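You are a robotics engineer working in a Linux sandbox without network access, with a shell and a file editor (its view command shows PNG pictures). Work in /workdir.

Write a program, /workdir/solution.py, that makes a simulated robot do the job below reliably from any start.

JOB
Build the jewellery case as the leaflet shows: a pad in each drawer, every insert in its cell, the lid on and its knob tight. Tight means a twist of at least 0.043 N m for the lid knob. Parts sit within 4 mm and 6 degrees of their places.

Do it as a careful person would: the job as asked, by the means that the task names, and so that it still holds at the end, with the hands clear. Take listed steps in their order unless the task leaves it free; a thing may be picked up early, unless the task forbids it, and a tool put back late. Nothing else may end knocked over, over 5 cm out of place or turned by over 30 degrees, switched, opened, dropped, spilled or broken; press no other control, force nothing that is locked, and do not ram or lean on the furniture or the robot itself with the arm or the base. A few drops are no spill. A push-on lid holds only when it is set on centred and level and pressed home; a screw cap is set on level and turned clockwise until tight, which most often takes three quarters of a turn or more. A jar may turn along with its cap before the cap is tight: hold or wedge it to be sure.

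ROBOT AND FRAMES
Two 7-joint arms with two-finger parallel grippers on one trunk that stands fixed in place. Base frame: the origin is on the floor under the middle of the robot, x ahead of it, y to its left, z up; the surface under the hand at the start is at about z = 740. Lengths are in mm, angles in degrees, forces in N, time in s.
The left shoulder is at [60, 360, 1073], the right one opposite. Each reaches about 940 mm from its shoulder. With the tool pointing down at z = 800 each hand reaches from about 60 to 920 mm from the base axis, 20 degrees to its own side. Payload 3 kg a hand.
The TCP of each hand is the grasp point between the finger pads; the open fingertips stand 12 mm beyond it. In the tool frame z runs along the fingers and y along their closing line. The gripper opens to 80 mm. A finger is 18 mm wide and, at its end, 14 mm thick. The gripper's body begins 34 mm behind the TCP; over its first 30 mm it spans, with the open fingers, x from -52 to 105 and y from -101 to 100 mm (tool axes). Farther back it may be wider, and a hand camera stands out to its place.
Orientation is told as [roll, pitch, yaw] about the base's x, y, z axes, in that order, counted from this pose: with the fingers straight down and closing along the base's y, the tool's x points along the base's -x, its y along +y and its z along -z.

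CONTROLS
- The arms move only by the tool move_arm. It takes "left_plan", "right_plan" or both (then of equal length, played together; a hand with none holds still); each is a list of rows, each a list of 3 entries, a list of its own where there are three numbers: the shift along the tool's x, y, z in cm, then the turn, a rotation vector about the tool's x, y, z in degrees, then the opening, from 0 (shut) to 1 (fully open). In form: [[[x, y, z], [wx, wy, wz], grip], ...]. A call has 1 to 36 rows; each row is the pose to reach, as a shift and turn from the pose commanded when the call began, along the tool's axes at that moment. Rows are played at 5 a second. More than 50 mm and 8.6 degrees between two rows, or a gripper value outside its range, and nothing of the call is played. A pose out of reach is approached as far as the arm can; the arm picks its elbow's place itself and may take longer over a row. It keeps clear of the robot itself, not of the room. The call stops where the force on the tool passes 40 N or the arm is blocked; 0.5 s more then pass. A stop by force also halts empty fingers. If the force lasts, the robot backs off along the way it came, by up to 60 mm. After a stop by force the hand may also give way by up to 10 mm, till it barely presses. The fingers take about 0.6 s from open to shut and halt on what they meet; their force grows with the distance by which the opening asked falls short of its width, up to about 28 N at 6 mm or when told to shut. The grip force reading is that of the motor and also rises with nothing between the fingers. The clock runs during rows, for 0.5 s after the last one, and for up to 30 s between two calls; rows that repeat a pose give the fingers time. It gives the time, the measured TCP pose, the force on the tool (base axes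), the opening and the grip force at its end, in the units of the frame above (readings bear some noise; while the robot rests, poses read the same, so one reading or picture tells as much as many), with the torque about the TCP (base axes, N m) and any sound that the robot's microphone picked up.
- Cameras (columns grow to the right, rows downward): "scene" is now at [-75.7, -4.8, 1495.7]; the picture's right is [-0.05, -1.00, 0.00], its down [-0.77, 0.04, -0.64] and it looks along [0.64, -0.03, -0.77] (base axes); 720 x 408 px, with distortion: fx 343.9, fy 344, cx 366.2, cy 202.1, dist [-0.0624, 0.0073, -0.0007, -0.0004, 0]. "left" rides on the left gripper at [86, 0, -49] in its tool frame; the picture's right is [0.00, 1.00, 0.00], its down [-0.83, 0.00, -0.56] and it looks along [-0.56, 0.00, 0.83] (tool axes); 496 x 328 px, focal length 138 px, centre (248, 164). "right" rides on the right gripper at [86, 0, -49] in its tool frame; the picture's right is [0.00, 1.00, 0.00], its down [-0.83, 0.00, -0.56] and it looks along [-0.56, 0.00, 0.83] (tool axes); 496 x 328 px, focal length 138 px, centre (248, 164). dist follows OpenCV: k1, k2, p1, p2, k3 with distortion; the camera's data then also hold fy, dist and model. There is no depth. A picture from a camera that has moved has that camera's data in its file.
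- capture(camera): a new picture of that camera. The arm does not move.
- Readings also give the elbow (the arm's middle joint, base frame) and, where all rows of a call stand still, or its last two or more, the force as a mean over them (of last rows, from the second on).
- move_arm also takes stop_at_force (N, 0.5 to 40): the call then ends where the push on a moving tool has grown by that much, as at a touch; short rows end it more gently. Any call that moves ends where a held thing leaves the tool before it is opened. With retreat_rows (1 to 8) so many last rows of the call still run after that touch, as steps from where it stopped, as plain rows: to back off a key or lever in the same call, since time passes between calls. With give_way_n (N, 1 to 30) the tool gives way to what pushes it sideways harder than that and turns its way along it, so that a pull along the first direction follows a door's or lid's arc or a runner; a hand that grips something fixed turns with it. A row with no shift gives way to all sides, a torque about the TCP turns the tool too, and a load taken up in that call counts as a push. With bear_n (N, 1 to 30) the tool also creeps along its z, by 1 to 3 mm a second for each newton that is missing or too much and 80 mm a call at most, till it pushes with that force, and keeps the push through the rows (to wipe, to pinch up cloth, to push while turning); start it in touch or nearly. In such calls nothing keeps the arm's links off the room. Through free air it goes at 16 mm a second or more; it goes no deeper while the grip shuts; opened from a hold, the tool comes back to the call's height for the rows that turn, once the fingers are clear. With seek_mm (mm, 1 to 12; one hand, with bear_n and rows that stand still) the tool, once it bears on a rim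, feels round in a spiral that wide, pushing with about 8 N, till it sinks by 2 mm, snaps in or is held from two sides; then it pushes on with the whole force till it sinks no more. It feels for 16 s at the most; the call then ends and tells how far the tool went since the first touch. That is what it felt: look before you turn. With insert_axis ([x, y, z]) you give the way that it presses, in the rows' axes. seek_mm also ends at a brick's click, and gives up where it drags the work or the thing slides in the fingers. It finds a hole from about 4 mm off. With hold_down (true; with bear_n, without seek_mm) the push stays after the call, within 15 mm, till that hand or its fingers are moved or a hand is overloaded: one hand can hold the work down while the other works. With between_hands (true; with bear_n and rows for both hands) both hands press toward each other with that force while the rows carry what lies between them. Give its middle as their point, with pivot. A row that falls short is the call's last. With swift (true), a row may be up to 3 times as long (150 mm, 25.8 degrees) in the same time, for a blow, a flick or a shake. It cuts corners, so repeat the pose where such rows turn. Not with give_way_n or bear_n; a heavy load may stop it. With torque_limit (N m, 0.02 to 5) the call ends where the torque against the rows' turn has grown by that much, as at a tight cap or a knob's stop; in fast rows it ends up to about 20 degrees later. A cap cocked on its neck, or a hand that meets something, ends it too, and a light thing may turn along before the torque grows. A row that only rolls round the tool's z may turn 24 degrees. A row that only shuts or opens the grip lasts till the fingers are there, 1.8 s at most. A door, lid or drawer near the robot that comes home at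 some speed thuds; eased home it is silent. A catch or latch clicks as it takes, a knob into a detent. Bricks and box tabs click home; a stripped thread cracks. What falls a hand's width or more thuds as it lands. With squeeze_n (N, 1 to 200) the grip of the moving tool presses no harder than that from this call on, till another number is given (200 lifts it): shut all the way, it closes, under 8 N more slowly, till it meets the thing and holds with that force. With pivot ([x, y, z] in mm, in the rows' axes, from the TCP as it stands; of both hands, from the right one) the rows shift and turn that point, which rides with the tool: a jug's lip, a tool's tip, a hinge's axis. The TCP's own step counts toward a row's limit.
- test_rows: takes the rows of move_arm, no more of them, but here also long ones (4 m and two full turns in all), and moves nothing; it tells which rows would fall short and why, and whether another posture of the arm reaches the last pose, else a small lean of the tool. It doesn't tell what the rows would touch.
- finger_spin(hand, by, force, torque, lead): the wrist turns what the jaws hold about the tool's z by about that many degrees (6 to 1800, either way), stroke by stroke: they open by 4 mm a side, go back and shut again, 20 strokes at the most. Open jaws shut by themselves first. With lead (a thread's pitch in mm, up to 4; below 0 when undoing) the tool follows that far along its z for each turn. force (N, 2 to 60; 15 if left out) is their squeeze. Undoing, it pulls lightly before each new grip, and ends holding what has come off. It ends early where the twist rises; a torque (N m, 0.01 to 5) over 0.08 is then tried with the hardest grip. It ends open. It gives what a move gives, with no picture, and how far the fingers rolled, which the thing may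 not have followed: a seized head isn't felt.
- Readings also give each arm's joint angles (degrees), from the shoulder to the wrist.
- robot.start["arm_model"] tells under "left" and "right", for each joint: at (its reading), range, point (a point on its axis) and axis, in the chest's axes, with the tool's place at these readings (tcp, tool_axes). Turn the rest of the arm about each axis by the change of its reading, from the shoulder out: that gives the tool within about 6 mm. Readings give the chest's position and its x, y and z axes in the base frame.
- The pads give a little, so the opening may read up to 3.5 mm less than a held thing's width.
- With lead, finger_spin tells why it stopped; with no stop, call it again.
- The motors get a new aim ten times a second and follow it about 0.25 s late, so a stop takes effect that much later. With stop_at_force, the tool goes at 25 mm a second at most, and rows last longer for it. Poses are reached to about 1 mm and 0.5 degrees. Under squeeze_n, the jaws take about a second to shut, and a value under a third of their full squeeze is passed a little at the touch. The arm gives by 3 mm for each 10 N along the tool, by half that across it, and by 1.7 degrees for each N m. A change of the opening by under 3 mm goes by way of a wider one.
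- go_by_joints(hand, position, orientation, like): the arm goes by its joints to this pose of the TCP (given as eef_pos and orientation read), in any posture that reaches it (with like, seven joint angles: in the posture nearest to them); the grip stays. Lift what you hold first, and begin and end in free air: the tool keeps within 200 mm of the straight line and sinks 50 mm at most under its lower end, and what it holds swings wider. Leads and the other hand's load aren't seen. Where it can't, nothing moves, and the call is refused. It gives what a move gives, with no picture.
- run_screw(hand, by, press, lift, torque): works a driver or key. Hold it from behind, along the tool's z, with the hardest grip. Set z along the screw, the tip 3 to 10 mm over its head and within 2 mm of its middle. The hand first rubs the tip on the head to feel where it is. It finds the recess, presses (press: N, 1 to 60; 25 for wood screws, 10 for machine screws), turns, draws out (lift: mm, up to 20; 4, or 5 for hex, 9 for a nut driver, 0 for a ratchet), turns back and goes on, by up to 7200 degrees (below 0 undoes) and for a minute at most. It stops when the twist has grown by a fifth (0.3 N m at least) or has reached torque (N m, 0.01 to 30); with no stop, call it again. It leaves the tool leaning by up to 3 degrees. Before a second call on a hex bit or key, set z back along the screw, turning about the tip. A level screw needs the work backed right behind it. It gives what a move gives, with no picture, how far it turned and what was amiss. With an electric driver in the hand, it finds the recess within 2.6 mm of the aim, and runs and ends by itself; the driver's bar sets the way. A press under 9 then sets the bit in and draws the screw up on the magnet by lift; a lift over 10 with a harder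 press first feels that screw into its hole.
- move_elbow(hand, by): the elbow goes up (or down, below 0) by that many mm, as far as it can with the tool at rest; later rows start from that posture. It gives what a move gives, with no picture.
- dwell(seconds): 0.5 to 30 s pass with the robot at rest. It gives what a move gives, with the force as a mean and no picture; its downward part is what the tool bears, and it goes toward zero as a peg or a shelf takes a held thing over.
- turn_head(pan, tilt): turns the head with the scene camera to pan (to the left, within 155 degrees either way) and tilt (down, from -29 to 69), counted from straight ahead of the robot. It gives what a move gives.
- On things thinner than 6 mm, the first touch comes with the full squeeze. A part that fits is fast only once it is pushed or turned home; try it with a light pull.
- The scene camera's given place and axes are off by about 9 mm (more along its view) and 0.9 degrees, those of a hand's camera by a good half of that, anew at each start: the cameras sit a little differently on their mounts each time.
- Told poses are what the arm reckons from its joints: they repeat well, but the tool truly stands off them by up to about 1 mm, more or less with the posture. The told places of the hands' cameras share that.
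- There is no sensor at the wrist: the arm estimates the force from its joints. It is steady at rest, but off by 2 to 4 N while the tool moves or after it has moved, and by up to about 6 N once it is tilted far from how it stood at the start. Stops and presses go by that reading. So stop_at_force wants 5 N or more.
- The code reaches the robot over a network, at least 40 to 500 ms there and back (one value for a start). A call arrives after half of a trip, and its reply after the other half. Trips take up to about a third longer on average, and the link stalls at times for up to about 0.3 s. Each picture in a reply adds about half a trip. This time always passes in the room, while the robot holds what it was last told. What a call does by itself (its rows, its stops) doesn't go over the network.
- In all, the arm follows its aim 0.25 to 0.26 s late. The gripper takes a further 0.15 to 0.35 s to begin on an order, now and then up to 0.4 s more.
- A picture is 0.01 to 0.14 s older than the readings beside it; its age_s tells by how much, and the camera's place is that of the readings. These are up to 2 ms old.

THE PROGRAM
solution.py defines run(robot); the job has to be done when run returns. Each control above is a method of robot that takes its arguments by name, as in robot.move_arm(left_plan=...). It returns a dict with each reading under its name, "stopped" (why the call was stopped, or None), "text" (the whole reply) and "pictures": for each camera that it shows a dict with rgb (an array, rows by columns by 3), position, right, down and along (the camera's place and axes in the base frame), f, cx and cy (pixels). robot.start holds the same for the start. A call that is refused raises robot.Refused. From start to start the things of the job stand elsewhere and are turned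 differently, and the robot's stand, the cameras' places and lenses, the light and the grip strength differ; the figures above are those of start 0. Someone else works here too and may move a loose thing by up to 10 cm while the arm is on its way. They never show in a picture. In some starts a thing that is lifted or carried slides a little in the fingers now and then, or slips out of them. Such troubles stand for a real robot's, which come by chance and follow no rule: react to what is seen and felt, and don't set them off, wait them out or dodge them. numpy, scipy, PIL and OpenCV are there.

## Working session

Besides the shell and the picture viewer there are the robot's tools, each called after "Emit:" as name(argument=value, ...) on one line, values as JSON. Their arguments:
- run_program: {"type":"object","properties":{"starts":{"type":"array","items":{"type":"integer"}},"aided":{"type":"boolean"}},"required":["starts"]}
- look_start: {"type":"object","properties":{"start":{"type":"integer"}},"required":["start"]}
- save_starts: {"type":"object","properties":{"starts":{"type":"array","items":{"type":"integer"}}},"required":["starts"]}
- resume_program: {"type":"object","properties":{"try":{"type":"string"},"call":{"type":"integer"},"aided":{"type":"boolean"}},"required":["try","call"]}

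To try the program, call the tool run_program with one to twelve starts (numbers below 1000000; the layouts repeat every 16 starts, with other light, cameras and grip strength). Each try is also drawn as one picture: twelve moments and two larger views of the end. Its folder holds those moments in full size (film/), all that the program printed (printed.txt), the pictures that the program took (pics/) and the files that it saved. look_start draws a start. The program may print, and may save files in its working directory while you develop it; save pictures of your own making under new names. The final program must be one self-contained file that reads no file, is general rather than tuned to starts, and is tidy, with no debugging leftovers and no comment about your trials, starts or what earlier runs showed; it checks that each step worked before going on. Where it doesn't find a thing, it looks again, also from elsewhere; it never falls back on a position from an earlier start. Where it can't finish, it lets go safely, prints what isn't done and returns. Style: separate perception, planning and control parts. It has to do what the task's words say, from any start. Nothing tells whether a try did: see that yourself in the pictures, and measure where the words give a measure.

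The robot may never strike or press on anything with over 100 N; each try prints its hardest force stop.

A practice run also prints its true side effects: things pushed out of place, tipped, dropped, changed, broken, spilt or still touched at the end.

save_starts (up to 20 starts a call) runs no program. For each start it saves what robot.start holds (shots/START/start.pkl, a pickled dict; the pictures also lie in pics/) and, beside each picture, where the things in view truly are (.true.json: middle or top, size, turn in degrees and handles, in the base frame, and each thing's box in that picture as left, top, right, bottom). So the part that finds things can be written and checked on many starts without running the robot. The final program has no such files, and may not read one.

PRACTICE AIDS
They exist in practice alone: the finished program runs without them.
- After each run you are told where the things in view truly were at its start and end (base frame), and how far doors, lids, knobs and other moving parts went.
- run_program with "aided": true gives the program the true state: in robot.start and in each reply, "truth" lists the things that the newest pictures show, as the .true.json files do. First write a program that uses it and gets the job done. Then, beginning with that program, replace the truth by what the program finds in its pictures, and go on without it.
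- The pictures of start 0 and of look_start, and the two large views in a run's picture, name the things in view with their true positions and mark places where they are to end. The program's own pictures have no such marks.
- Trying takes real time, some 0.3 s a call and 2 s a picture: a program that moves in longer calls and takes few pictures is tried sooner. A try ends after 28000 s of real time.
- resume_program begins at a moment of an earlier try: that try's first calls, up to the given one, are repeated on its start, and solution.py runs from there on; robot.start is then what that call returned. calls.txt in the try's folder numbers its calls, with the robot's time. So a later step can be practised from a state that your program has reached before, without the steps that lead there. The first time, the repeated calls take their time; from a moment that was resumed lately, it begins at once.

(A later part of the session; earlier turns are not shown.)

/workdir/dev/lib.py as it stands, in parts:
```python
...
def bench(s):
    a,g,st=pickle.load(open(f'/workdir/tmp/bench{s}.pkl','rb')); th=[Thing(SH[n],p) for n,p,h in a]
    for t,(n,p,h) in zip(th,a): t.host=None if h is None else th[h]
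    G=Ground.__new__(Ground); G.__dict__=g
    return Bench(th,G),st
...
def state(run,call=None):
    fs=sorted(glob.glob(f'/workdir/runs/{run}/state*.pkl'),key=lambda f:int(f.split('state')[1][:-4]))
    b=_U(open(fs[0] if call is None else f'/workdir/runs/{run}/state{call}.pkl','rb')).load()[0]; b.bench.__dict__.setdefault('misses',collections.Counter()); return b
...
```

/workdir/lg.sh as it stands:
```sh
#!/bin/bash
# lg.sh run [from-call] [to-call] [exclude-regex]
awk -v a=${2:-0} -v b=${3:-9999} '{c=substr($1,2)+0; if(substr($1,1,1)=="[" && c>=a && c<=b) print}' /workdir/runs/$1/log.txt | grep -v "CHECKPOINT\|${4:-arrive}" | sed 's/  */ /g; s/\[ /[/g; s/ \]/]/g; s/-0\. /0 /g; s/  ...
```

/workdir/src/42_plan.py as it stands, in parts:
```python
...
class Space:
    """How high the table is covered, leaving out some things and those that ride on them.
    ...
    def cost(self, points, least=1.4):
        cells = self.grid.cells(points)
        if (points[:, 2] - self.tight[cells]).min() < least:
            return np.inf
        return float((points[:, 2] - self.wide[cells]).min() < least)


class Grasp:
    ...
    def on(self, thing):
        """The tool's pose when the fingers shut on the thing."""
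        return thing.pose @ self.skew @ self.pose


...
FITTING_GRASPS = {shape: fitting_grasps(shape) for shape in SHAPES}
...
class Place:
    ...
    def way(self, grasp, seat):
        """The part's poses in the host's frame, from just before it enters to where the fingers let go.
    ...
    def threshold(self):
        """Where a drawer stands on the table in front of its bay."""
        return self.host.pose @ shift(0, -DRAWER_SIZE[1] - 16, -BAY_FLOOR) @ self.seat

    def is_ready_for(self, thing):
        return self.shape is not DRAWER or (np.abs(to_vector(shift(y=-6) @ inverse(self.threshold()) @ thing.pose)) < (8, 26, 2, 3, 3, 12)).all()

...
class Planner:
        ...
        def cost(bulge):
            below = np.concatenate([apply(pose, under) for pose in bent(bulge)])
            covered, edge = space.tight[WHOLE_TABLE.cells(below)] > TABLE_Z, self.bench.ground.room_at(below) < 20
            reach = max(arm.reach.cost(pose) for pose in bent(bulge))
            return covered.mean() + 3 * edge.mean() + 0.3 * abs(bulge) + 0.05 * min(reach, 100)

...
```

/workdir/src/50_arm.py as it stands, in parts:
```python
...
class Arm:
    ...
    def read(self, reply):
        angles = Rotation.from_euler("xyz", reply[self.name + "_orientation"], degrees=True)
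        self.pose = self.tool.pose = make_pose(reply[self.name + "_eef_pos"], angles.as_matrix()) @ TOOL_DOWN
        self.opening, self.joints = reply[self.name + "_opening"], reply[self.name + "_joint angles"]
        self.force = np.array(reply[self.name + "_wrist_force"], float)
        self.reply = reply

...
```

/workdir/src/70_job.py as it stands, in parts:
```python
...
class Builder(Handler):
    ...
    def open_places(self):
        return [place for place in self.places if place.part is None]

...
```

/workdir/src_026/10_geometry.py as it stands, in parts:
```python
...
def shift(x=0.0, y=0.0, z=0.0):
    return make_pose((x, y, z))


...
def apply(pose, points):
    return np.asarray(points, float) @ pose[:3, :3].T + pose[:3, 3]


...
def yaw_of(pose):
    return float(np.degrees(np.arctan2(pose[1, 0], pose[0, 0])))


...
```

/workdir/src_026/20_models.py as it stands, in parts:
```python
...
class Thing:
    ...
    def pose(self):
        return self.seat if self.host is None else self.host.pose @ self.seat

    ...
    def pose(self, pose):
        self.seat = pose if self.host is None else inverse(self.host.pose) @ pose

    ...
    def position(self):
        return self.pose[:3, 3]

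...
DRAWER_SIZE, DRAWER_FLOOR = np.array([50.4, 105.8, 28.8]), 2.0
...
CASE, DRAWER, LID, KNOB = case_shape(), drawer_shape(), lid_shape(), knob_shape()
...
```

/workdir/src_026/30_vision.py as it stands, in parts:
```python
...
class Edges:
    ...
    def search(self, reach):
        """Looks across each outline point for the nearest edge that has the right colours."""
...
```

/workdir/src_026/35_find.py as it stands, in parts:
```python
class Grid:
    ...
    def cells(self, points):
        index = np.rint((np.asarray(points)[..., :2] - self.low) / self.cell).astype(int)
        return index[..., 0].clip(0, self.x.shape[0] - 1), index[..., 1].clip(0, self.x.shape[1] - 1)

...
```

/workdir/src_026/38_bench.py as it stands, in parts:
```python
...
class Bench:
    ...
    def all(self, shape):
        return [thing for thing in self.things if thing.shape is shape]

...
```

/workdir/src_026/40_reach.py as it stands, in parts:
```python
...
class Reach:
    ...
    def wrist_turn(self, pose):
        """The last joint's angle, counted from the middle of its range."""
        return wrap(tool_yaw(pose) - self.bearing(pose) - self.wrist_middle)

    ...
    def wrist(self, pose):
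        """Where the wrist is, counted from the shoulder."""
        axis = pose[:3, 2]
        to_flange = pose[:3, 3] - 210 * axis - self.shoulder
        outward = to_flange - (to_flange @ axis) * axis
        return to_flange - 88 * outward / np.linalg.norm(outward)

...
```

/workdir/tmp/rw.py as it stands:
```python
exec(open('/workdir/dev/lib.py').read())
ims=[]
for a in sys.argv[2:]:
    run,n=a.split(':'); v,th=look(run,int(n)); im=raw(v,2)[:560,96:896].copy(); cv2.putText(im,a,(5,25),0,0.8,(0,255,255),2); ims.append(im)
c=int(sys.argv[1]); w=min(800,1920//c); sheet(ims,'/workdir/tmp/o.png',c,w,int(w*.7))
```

View /workdir/tmp/o.png

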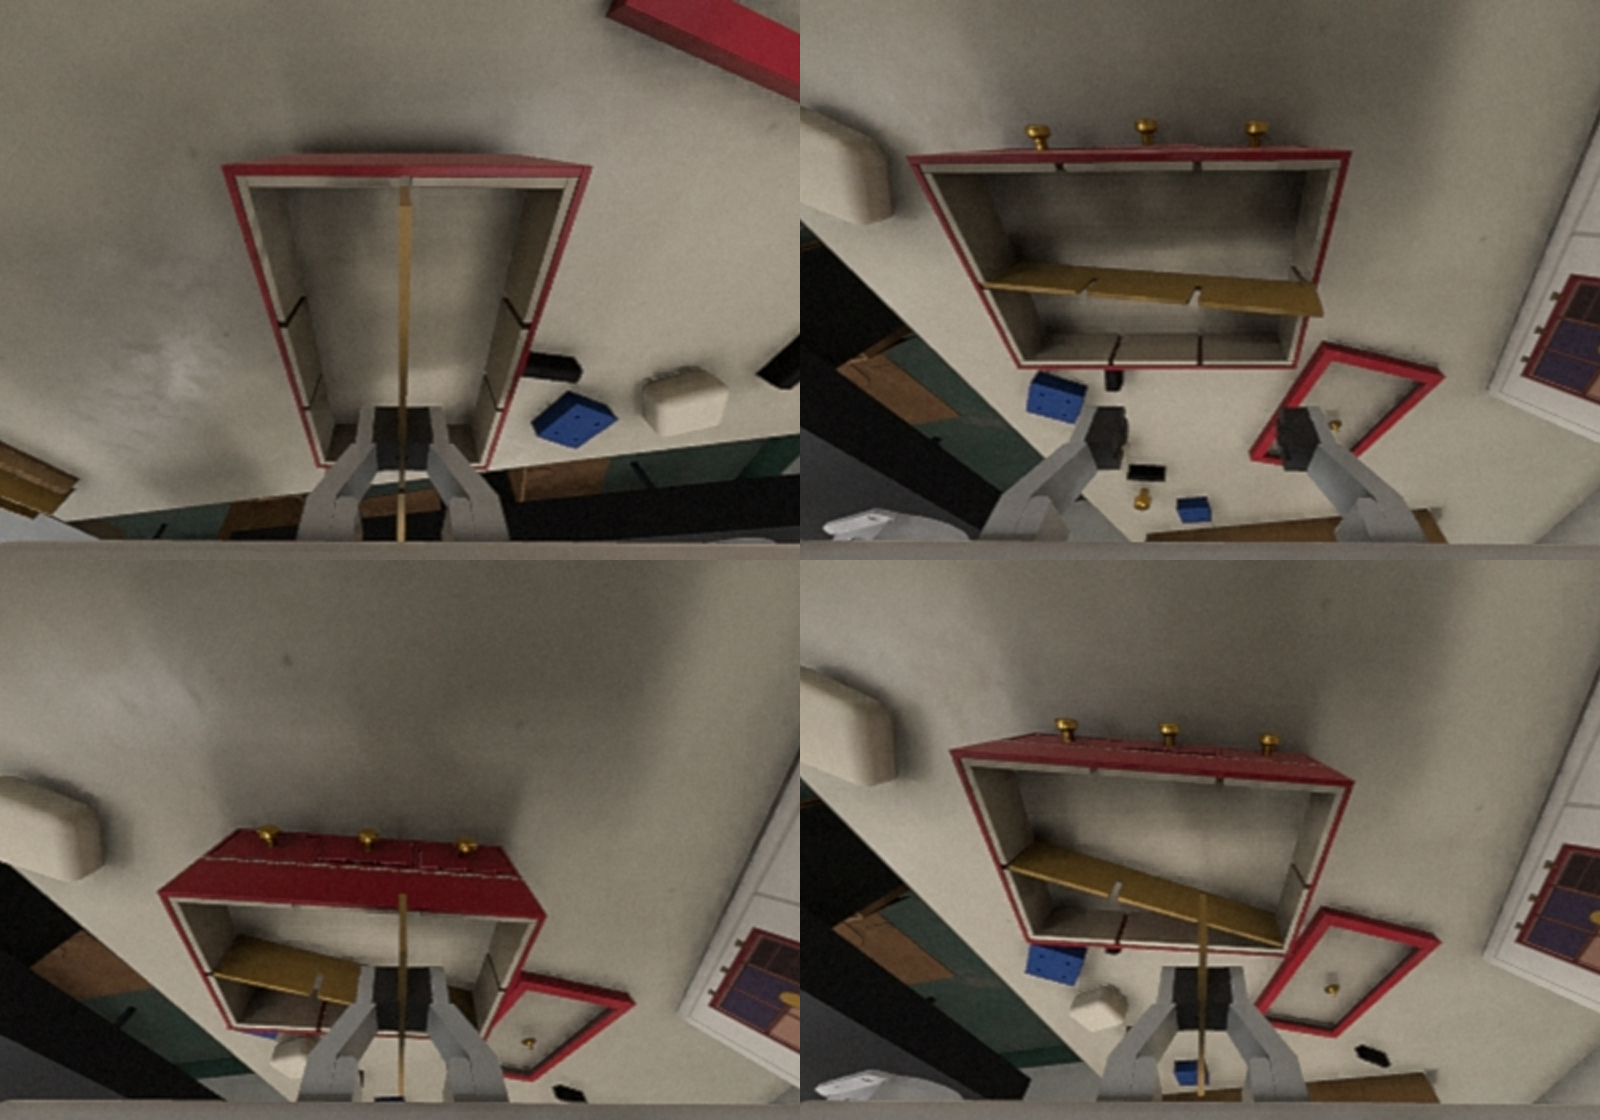

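```bash
cd /workdir && W=230 ./lg.sh 027_start71 596 632 "JOINTS" | head -60; W=200 ./lg.sh 027_start71 535 548 "JOINTS"; W=200 ./lg.sh 027_start70 225 240 "JOINTS";  W=200 ./lg.sh 027_start70 486 500 "JOINTS"; W=200 ./lg.sh 027_start69 24 34 "JOINTS"
```

```text
596 arrive [2.49 0.86 1.01]
597 arrive [0.64 0.91 1.12]
598 arrive [0.43 0.17 0.35]
599 arrive [0.13 0.37 0.17]
600 arrive [0.58 0.27 0.27]
601 feel [0 0 -19.34] [0.2 -0.2 -16.6] [-1.9 0.4 8.4] False
601 short -0.26
602 press 15 {} [533.3 165.9 823.] [-2.3 -3.1 13.4] (right joints allow a turn about the tool's z of: [290.0, -80.0])
603 eased [533.3 165.9 823.8] [0.7 -1.2 4.9]
607 feel [0 0 -6.23] [-0.1 -0.3 -3.9] [-3.5 -2.3 9.7] False
607 excess lid -0.67
608 fill the knob (0.00,right,[628.97 -360.54 740.])
611 measure lid 0.99 [-0.53 0.54 0.11 0 0 -0.05] v112
613 standing knob 1.00 [0.1 -0.58 0 0 0 -0.] v113
615 feel [-1. 0.69 -21.2] [-0.7 0.6 -20.7] [-0.2 1.6 0.6] False
616 grip knob 22.90 23.20 25.90
619 measure knob 0.00 [0. 0 0 0 0 0.] v114
619 measure lid 0.59 [-0.29 0.14 -0.01 0 0 0.05] v114
620 arrive [0.14 0.71 1.36]
621 arrive [0.13 0.49 0.59]
622 arrive [0.16 0.09 0.34]
623 feel [0 0 -15.74] [0. 0.3 -1.9] [0.6 0.6 0.8] True
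624 press 8 {'seek_mm': 2.5} [533.6 163.8 844.2] [5. 1.8 6.8] (right joints allow a turn about the tool's z of: [110.0, -260.0],the right tool went since the first touch: [0.9, -2.3, -0.1])
625 eased [531.9 162.9 844.2] [2.8 2.6 4.1]
625 short 10.63
626 STOPPED stopped in row 14 (right hand): the force on the tool passed its limit at 46 N (the readings are from after the stop); the commanded pose is now the measured one
626 travel failed (64.57,6.06) (28.50,37.00,11.30,101.30,-9.40,42.00,-39.50) (right joints allow a turn about the tool's z of: [190.0, -190.0],stops so far: 1, the hardest at 46 N,stopped in row 14 (right hand): the force on the t
627 STOPPED stopped in row 6 (right hand): the force on the tool passed its limit at 46 N (the readings are from after the stop); the commanded pose is now the measured one
627 travel failed (64.41,5.35) (28.00,37.00,11.70,101.30,-9.50,41.50,-40.40) (right joints allow a turn about the tool's z of: [190.0, -190.0],stops so far: 2, the hardest at 46 N,stopped in row 6 (right hand): the force on the to
627 SETBACK the right arm didn't get there
628 STOPPED stopped in row 6 (right hand): the force on the tool passed its limit at 45 N (the readings are from after the stop); the commanded pose is now the measured one
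628 travel failed (64.31,24.64) (26.10,37.40,13.70,101.10,-11.50,41.70,-49.70) (right joints allow a turn about the tool's z of: [200.0, -180.0],stops so far: 3, the hardest at 46 N,stopped in row 6 (right hand): the force on the 
629 STOPPED stopped in row 6 (right hand): the force on the tool passed its limit at 45 N (the readings are from after the stop); the commanded pose is now the measured one
629 travel failed (64.74,17.95) (24.80,37.80,15.20,100.80,-12.70,41.90,-55.80) (right joints allow a turn about the tool's z of: [210.0, -170.0],stops so far: 4, the hardest at 46 N,stopped in row 6 (right hand): the force on the 
629 SETBACK the right arm didn't get there
630 STOPPED stopped in row 6 (right hand): the force on the tool passed its limit at 49 N (the readings are from after the stop); the commanded pose is now the measured one
630 travel failed (72.02,39.23) (23.20,38.30,16.90,100.30,-14.40,42.40,-63.60) (right joints allow a turn about the tool's z of: [220.0, -160.0],stops so far: 5, the hardest at 49 N,stopped in row 6 (right hand): the force on the 
631 STOPPED stopped in row 6 (right hand): the force on the tool passed its limit at 56 N (the readings are from after the stop); the commanded pose is now the measured one
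631 travel failed (70.42,30.77) (21.30,38.50,18.60,100.80,-16.00,41.60,-71.40) (right joints allow a turn about the tool's z of: [230.0, -160.0],stops so far: 6, the hardest at 56 N,stopped in row 6 (right hand): the force on the 
631 SETBACK the right arm didn't get there
632 STOPPED stopped in row 6 (right hand): the force on the tool passed its limit at 56 N (the readings are from after the stop); the commanded pose is now the measured one
632 travel failed (77.87,48.75) (23.20,37.80,16.40,101.80,-15.00,39.50,-61.20) (right joints allow a turn about the tool's z of: [220.0, -170.0],stops so far: 7, the hardest at 56 N,stopped in row 6 (right hand): the force on the 
536 standing case 0.99 [0.11 -0.13 0 0 0 0.08] v96
538 standing watch pillow 0.91 [0.11 1.78 0 0 0 90.22] v97
538 lengthwise 4.25
540 feel [0.11 0.51 -24.3] [0.1 0.7 -24.6] [1.3 0.5 2.4] False
542 grip watch pillow 37.00 48.60 5.40
543 STOPPED stopped in row 30 (right hand): the held thing left the tool; the commanded pose is now the measured one
544 DROPPED watch pillow [572.7 11.3 771.7] 0.70
544 SETBACK the watch pillow slipped out of the fingers
225 grip long divider 1.90 2.40 27.90
228 TRUE long divider tool-axes [-0.18 -0.04 1.] yaw -0.20 tilt 0
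228 measure long divider 1.00 [0.01 0 -3.46 0 -2.65 -0.] v42
228 measure case 0.98 [-0.51 -0.25 0.02 0 0 0.06] v42
229 arrive [0.47 0.38 0.33]
230 arrive [0.76 0.69 0.53]
231 arrive [0.58 0.51 0.23]
232 arrive [0.46 0.51 0.82]
233 arrive [0.29 0.91 0.37]
234 feel [0 0 -39.84] [0. 0 -18.4] [0.3 1. -2.] True
235 STOPPED stopped in row 8 (left hand): it sank and bears again, or is held from two sides; the commanded pose is now the measured one
235 press 8 {'seek_mm': 2.5} [399.4 -85.5 803.7] [-1.6 0.5 1.9] (left joints allow a turn about the tool's z of: [120.0, -280.0],the left tool went since the first touch: [3.0, -1.3, -14.1],stopped in
235 short 4.14
237 fill a short divider (0.00,left,[480.33 428.67 745.])
239 standing case 0.91 [-3.39 1.26 0 0 0 -0.46] v43
487 measure lid 0.64 [-0.07 0 0.37 0 -0.11 0.1] v88
487 measure case 0.74 [-0.11 -0.25 0 0 0 0.05] v88
488 arrive [0.65 0.77 0.95]
489 arrive [0.36 0.48 0.35]
490 arrive [0.56 0.5 0.35]
491 arrive [0.35 0.88 0.72]
492 arrive [0.57 1.07 0.25]
493 feel [0 0 -19.48] [0.1 0.1 -17.1] [-0.3 0.3 0.1] True
493 short -0.62
494 STOPPED stopped in row 5 (right hand): the force on the tool passed its limit at 40 N (the readings are from after the stop); the commanded pose is now the measured one
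494 press 15 {} [401.1 -82.4 824.] [0.4 -0.4 4.] (right joints allow a turn about the tool's z of: [80.0, -290.0],stops so far: 2, the hardest at 40 N,stopped in row 5 (right hand): the force on the t
498 feel [0 0 -6.45] [0.4 -0.3 -3.6] [-4.1 -1.6 12.7] True
498 excess lid -0.15
499 fill the knob (0.00,right,[447.11 -334.22 740.])
26 standing drawer pad 1.00 [0.59 0.61 0 0 0 -0.02] v10
28 feel [-0.12 0.07 -17.17] [-0.2 -0.1 -16.7] [-0.4 2. 1.9] False
29 grip drawer pad 44.50 45.00 23.30
30 STOPPED stopped in row 12 (right hand): the held thing left the tool; the commanded pose is now the measured one
31 DROPPED drawer pad [596.56 -59.54 769.] 0.00
31 SETBACK the drawer pad slipped out of the fingers
```

```bash
cd /workdir && ls runs/027_start68/state2* | head -20; cat > tmp/t.py <<'EOF'
exec(open('/workdir/dev/lib.py').read())
import re
fs=sorted(int(re.search(r'state(\d+)',f)[1]) for f in glob.glob('/workdir/runs/027_start68/state*.pkl'))
c=[f for f in fs if f>=225][0]; print(c)
b=state('027_start68',c); pl=b.open_places()[0]; print(pl.name, pl.seat[:3,3])
for d in b.bench.all(DRAWER):
    if d.host is None:
        print(d.position, yaw_of(d.pose), pl.is_ready_for(d), pl.threshold()[:3,3])
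        g=FITTING_GRASPS[DRAWER][0]; sp=Space(b.bench,[d])
        for a in b.arms:
            t=g.on(d); print(a.name,a.reach.cost(t),sp.cost(apply(t,g.points)),a.reach.wrist_turn(t),a.reach.wrist_span, np.linalg.norm(a.reach.wrist(t)))
            for p in pl.way(g,pl.seat)+[shift(y=-DRAWER_SIZE[1] - 45) @ pl.seat]:
                t=pl.host.pose@p@g.pose; print('   ',a.reach.cost(t),Space(b.bench,[d,pl.host]).cost(apply(t,g.points)),a.reach.wrist_turn(t))
        pts=apply(g.on(d),g.points); bad=pts[(pts[:,2]-sp.tight[sp.grid.cells(pts)])<1.4]; print(bad)
for t in b.bench.things: print(t.shape.name,t.position.round(),round(yaw_of(t.pose)))
EOF
python tmp/t.py
```

```text
runs/027_start68/state215.pkl
runs/027_start68/state226.pkl
runs/027_start68/state23.pkl
runs/027_start68/state235.pkl
runs/027_start68/state244.pkl
runs/027_start68/state253.pkl
runs/027_start68/state262.pkl
runs/027_start68/state271.pkl
runs/027_start68/state28.pkl
runs/027_start68/state280.pkl
runs/027_start68/state289.pkl
runs/027_start68/state298.pkl
226
a drawer in its bay [55. -2.  3.]
[682.27 209.27 740.  ] 106.09799627965364 True [682.27 209.27 740.  ]
left 0.0 inf -105.40649869921961 164.0 587.2008025411745
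    0.0 0.0 -113.63715054087427
    0.0 0.0 -113.06178210172482
    0.0 0.0 -112.71160369529389
    0.0 0.0 -104.24307279425477
    0.0 0.0 -103.09137953379414
    0.0 0.0 -106.63469776311382
right inf inf 108.7348779533408 164.0 789.4722704375475
    inf 0.0 99.90193783143388
    inf 0.0 99.52049384922327
    inf 0.0 99.80057819499723
    inf 0.0 108.1211740475149
    inf 0.0 107.2635657642843
    inf 0.0 109.57812393759355
[[679.7  255.05 756.  ]]
case [579. 122. 740.] 106
rack [634. 304. 740.] 2
lid [ 859. -509.  740.] 3
drawer [581. 123. 743.] 106
drawer [596.  70. 743.] 106
drawer [682. 209. 740.] 106
drawer pad [596.  70. 745.] 106
drawer pad [682. 209. 742.] 106
drawer pad [581. 123. 745.] 106
watch pillow [ 524. -132.  740.] 89
watch pillow [ 466. -255.  740.] 43
stud pad [ 451. -124.  740.] 110
stud pad [ 599. -404.  740.] 49
knob [ 543. -520.  740.] 69
ring roll [ 694. -382.  740.] 30
ring roll [ 698. -606.  740.] 49
ring roll [ 567. -187.  740.] 1
long divider [632. 336. 745.] 2
short divider [634. 304. 745.] 2
short divider [635. 272. 745.] 2
```

```bash
cd /workdir && cat > tmp/held.py <<'EOF'
import re,glob,collections,numpy as np
R=collections.defaultdict(list)
num=lambda s:[float(x) for x in re.findall(r'-?\d+\.?\d*',s)]
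for f in sorted(glob.glob('/workdir/runs/0[12]*_start*/log.txt')):
    if int(f.split('/')[-2][:3])<14: continue
    L=open(f).read().split('\n')
    for k,l in enumerate(L):
        m=re.match(r'\[(\d+) \d+\] TRUE (.*) tool-axes (\[.*\]) yaw (\S+) tilt (\S+)',l)
        if not m: continue
        n=re.match(r'\[\d+ \d+\] measure (.*?) (\d\.\d\d) (\[.*\]) v(\d+)',L[k+1])
        if 'pillow' not in m[2] and (not n or n[1]=='case'): continue
        R[m[2]].append((f.split('/')[-2],m[1],num(m[3]),float(m[4]),m[5],n and float(n[2]),n and num(n[3]),n and n[4]))
for name,rows in R.items():
    print('==',name,len(rows),'zero support',sum(r[5]==0 for r in rows))
    for r in rows:
        true=abs(r[2][2])>2 or abs(r[2][0])>2 or r[4]=='None' or float(r[4])>2
        meas='pillow' not in name and r[5]>0.42 and (abs(r[6][2])>1.5 or max(abs(r[6][3]),abs(r[6][4]))>1.3)
        if (true or meas) and 'pillow' not in name or 'pillow' in name and (abs(r[2][2])>3.5 or float(r[4])>4): print('  ','T' if true else ' ','M' if meas else ' ',r[0],r[1],'v',r[7],r[2],'tilt',r[4],'|',r[5],r[6] and [r[6][i] for i in(2,3,4)])
EOF
python tmp/held.py
```

```text
== drawer pad 221 zero support 0
     M 018_start20 83 v 20 [-0.98, 0.61, -0.75] tilt 0 | 0.71 [1.79, -0.0, -0.03]
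     M 018_start29 65 v 15 [-1.38, 0.4, -0.75] tilt 0 | 0.58 [-1.68, -0.0, 0.47]
   T M 018_start30 74 v 17 [0.25, -0.32, 4.65] tilt 0 | 0.5 [4.47, -0.0, 0.53]
     M 019_start25 97 v 25 [-0.56, -0.44, -0.75] tilt 2 | 1.0 [-0.97, -0.0, 1.31]
   T M 019_start30 119 v 26 [0.76, -0.04, 3.75] tilt 0 | 0.44 [4.85, 0.0, -0.39]
   T M 021_start35 64 v 15 [-0.22, 0.43, 5.65] tilt 0 | 0.52 [6.59, -0.0, 0.33]
   T M 022_start46 164 v 40 [0.17, -0.12, 4.0] tilt 5 | 0.59 [2.92, 0.0, -4.68]
   T M 022_start55 127 v 26 [-0.3, 1.06, 4.84] tilt 1 | 0.54 [5.3, -0.0, -0.44]
     M 024_start60 148 v 40 [-0.05, 0.75, 0.05] tilt 0 | 0.54 [-0.88, 0.0, 1.34]
   T M 024_start62 117 v 35 [0.66, -0.71, 5.45] tilt 0 | 0.56 [5.73, -0.0, -0.18]
     M 024_start62 138 v 38 [0.32, 0.03, -0.65] tilt 0 | 0.77 [-1.51, -0.0, -1.74]
   T M 024_start66 123 v 30 [-0.47, -0.5, 3.85] tilt 1 | 0.49 [4.23, 0.0, 0.35]
== watch pillow 88 zero support 0
   T   015_start8 398 v None [1.11, 0.46, 3.91] tilt 0 | None None
   T   015_start8 401 v 68 [0.31, 0.14, 4.6] tilt 0 | 0.98 [0.01, -0.0, 0.0]
   T   021_start35 532 v 110 [2.21, 0.03, -0.41] tilt 180 | 0.97 [-0.0, -0.0, 0.0]
   T   021_start39 745 v 177 [0.73, 0.04, -0.6] tilt 180 | 0.8 [-0.01, 0.0, -0.0]
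   T   021_start43 677 v None [11.65, -0.74, 1.34] tilt 91 | None None
   T   021_start43 681 v None [12.05, 0.26, 0.29] tilt 90 | None None
   T   021_start43 685 v None [11.66, -0.29, 0.63] tilt 91 | None None
   T   021_start43 689 v None [11.26, -0.38, 0.93] tilt 91 | None None
   T   021_start43 693 v None [11.53, -0.2, -0.88] tilt 90 | None None
   T   021_start43 697 v None [11.64, -0.92, -0.9] tilt 90 | None None
   T   022_start55 596 v 124 [0.56, 0.38, -0.01] tilt 180 | 0.46 [0.0, 0.0, 0.0]
   T   024_start64 704 v 169 [-0.09, 0.86, -0.5] tilt 180 | 0.85 [0.02, -0.0, -0.0]
   T   024_start67 675 v 150 [0.68, 0.02, -0.3] tilt 180 | 0.97 [0.0, -0.0, -0.0]
== long divider 45 zero support 0
     M 017_start19 236 v 40 [-0.31, 0.44, -0.3] tilt 0 | 0.76 [-4.02, 0.0, 3.25]
     M 018_start23 244 v 42 [-0.05, 0.0, 0.1] tilt 0 | 1.0 [1.67, 0.0, 0.28]
     M 018_start27 254 v 48 [-0.23, -0.12, 0.1] tilt 0 | 0.95 [1.63, 0.0, -0.67]
     M 019_start21 239 v 44 [-0.56, 0.66, 0.2] tilt 0 | 1.0 [3.67, 0.0, 0.4]
     M 019_start30 275 v 49 [0.65, 0.36, 0.49] tilt 0 | 0.71 [-2.69, 0.0, 1.49]
     M 020_start18 250 v 51 [1.21, 0.44, -0.29] tilt 0 | 0.67 [1.89, 0.0, 0.74]
     M 021_start34 308 v 63 [-0.2, 1.19, 0.19] tilt 0 | 1.0 [3.97, 0.0, -1.44]
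     M 021_start35 266 v 52 [-0.28, 0.21, -0.1] tilt 0 | 1.0 [2.0, 0.0, 0.73]
     M 021_start37 336 v 79 [-0.29, 0.03, -0.2] tilt 0 | 1.0 [2.21, 0.0, 0.35]
     M 021_start38 274 v 59 [0.3, -0.2, 0.0] tilt 0 | 0.98 [4.1, 0.0, -1.27]
     M 021_start39 319 v 64 [-0.12, 0.17, 0.3] tilt 0 | 1.0 [-1.64, -0.0, -0.66]
     M 021_start41 278 v 52 [-0.0, -0.14, 0.3] tilt 0 | 0.89 [1.6, 0.0, 0.49]
     M 021_start43 293 v 61 [-0.79, 0.14, 0.3] tilt 0 | 1.0 [-2.79, -0.0, 1.0]
     M 022_start45 399 v 89 [-0.23, 0.3, 0.3] tilt 0 | 0.82 [2.89, 0.0, -0.5]
     M 022_start47 345 v 79 [-0.87, -0.76, -0.3] tilt 0 | 0.85 [2.3, -0.0, 0.09]
     M 022_start48 499 v 127 [-1.07, 0.07, -0.15] tilt 0 | 0.96 [3.99, 0.0, -2.81]
     M 022_start49 282 v 59 [-0.67, 0.95, 0.01] tilt 0 | 0.95 [-1.89, -0.0, 3.42]
     M 022_start49 330 v 74 [-0.01, 0.62, -0.4] tilt 0 | 0.92 [-1.5, -0.0, 2.8]
     M 022_start50 335 v 77 [-1.31, 0.2, -0.5] tilt 0 | 1.0 [2.0, 0.0, -0.09]
     M 022_start51 305 v 68 [-1.2, -0.08, 0.09] tilt 0 | 0.87 [3.65, -0.0, 0.05]
     M 022_start52 453 v 108 [-0.91, -0.44, 0.2] tilt 0 | 0.92 [1.57, -0.0, -0.2]
     M 022_start54 283 v 60 [0.11, -0.35, -0.0] tilt 0 | 1.0 [1.7, 0.0, 2.73]
     M 022_start55 285 v 48 [-1.0, -0.63, 0.29] tilt 0 | 0.83 [1.52, -0.0, 0.92]
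     M 024_start56 318 v 63 [0.72, 0.4, -0.3] tilt 1 | 0.91 [1.66, 0.0, 0.84]
     M 024_start57 404 v 94 [-0.94, -0.33, -0.56] tilt 0 | 0.95 [-1.81, 0.0, 0.19]
     M 024_start58 302 v 70 [-0.08, 0.82, -0.0] tilt 0 | 0.99 [-2.53, 0.0, 0.41]
     M 024_start59 288 v 61 [-0.98, 0.36, -0.2] tilt 0 | 0.98 [-2.51, -0.0, 1.99]
     M 024_start60 360 v 88 [-0.73, -1.61, 0.5] tilt 0 | 0.98 [4.97, 0.0, -3.43]
     M 024_start61 384 v 88 [-1.46, 0.52, -0.2] tilt 0 | 1.0 [2.55, -0.0, -2.16]
     M 024_start62 465 v 108 [0.34, 0.36, 0.43] tilt 0 | 0.98 [2.29, -0.0, 1.52]
   T M 024_start64 345 v 76 [1.18, 0.13, 3.2] tilt 0 | 0.88 [3.49, -0.0, 0.24]
     M 024_start65 256 v 50 [-1.35, -0.11, 0.41] tilt 0 | 0.78 [5.85, -0.0, -3.84]
     M 024_start67 317 v 63 [-0.08, 0.64, 0.56] tilt 0 | 0.99 [2.31, 0.0, 0.42]
     M 027_start69 266 v 52 [-0.96, -0.52, 0.4] tilt 0 | 1.0 [6.2, -0.0, -1.86]
     M 027_start70 228 v 42 [-0.18, -0.04, 1.0] tilt 0 | 1.0 [-3.46, -0.0, -2.65]
     M 027_start71 357 v 67 [0.98, 0.78, -0.6] tilt 1 | 0.68 [1.78, -0.0, 1.11]
== short divider 91 zero support 58
   T   019_start30 306 v 55 [0.48, 0.55, 3.4] tilt 4 | 0.0 [-0.0, -0.0, 0.14]
     M 022_start44 507 v 140 [0.38, -0.23, 0.43] tilt 0 | 1.0 [1.81, 0.0, -0.01]
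     M 022_start53 541 v 104 [-0.68, 0.2, 0.3] tilt 0 | 1.0 [2.39, 0.0, -0.75]
   T   024_start56 395 v 83 [1.32, 0.42, 3.57] tilt 4 | 0.0 [2.06, 0.0, 0.14]
   T   024_start56 449 v 95 [1.14, -0.15, 3.78] tilt 4 | 0.0 [-0.0, 0.0, 0.16]
     M 024_start57 507 v 117 [0.38, -0.9, 0.29] tilt 0 | 1.0 [1.53, 0.0, -0.18]
   T   024_start66 327 v 72 [0.37, -0.79, 3.2] tilt 4 | 0.0 [2.76, -0.0, 0.13]
   T   027_start71 370 v 70 [-0.04, -0.03, 3.43] tilt 4 | 0.0 [1.52, -0.0, 0.15]
== ring roll 115 zero support 2
     M 018_start27 355 v 64 [0.28, 0.13, -1.25] tilt 0 | 0.73 [-1.64, 0.0, -0.22]
     M 021_start32 390 v 88 [0.34, -0.0, -0.25] tilt 0 | 1.0 [-0.66, 0.0, 3.36]
     M 021_start32 443 v 95 [-0.84, -0.08, -0.45] tilt 0 | 0.6 [-1.8, -0.0, -0.13]
     M 021_start38 475 v 106 [0.35, 0.27, -0.05] tilt 0 | 0.59 [1.66, 0.0, 0.07]
     M 021_start43 342 v 70 [-0.87, -0.8, -0.46] tilt 0 | 0.54 [-1.57, -0.0, -0.15]
     M 022_start45 468 v 101 [-0.91, -0.0, -0.05] tilt 0 | 0.83 [-1.85, -0.0, -0.1]
     M 022_start50 470 v 104 [0.28, 0.46, -0.75] tilt 1 | 0.56 [-1.55, -0.0, -0.15]
     M 022_start51 405 v 95 [0.51, -0.46, -0.85] tilt 0 | 0.84 [-0.21, -0.0, 2.56]
     M 022_start52 609 v 144 [-0.17, -0.25, -0.85] tilt 1 | 0.56 [-1.79, 0.0, -0.1]
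     M 022_start53 658 v 128 [-0.53, -0.02, -0.65] tilt 1 | 0.61 [-1.85, -0.0, -0.01]
     M 022_start54 370 v 78 [0.19, 0.45, -0.45] tilt 0 | 0.53 [-1.71, -0.0, -0.07]
     M 024_start58 483 v 119 [0.94, 0.45, -0.16] tilt 0 | 1.0 [1.6, -0.0, 0.23]
     M 024_start58 513 v 123 [-0.49, -0.78, -0.45] tilt 0 | 0.98 [-1.13, 0.0, -1.45]
     M 024_start64 484 v 112 [0.34, -0.75, -0.15] tilt 1 | 1.0 [0.02, -0.0, 1.81]
     M 024_start65 423 v 92 [0.24, 0.36, -0.65] tilt 0 | 0.45 [-2.26, -0.0, -0.1]
     M 027_start70 279 v 51 [1.13, -0.42, -1.95] tilt 0 | 0.95 [-2.27, -0.0, 0.29]
== stud pad 38 zero support 0
     M 024_start58 694 v 183 [0.51, 0.9, 0.2] tilt 0 | 1.0 [1.59, 0.0, -0.85]
```

```bash
cd /workdir && python tmp/rw.py 2 027_start71:114 027_start70:42 027_start70:$(./lg.sh 027_start70 500 520 | grep "measure knob" | sed 's/.* v//') 027_start71:113
```

```text
(no output)
```

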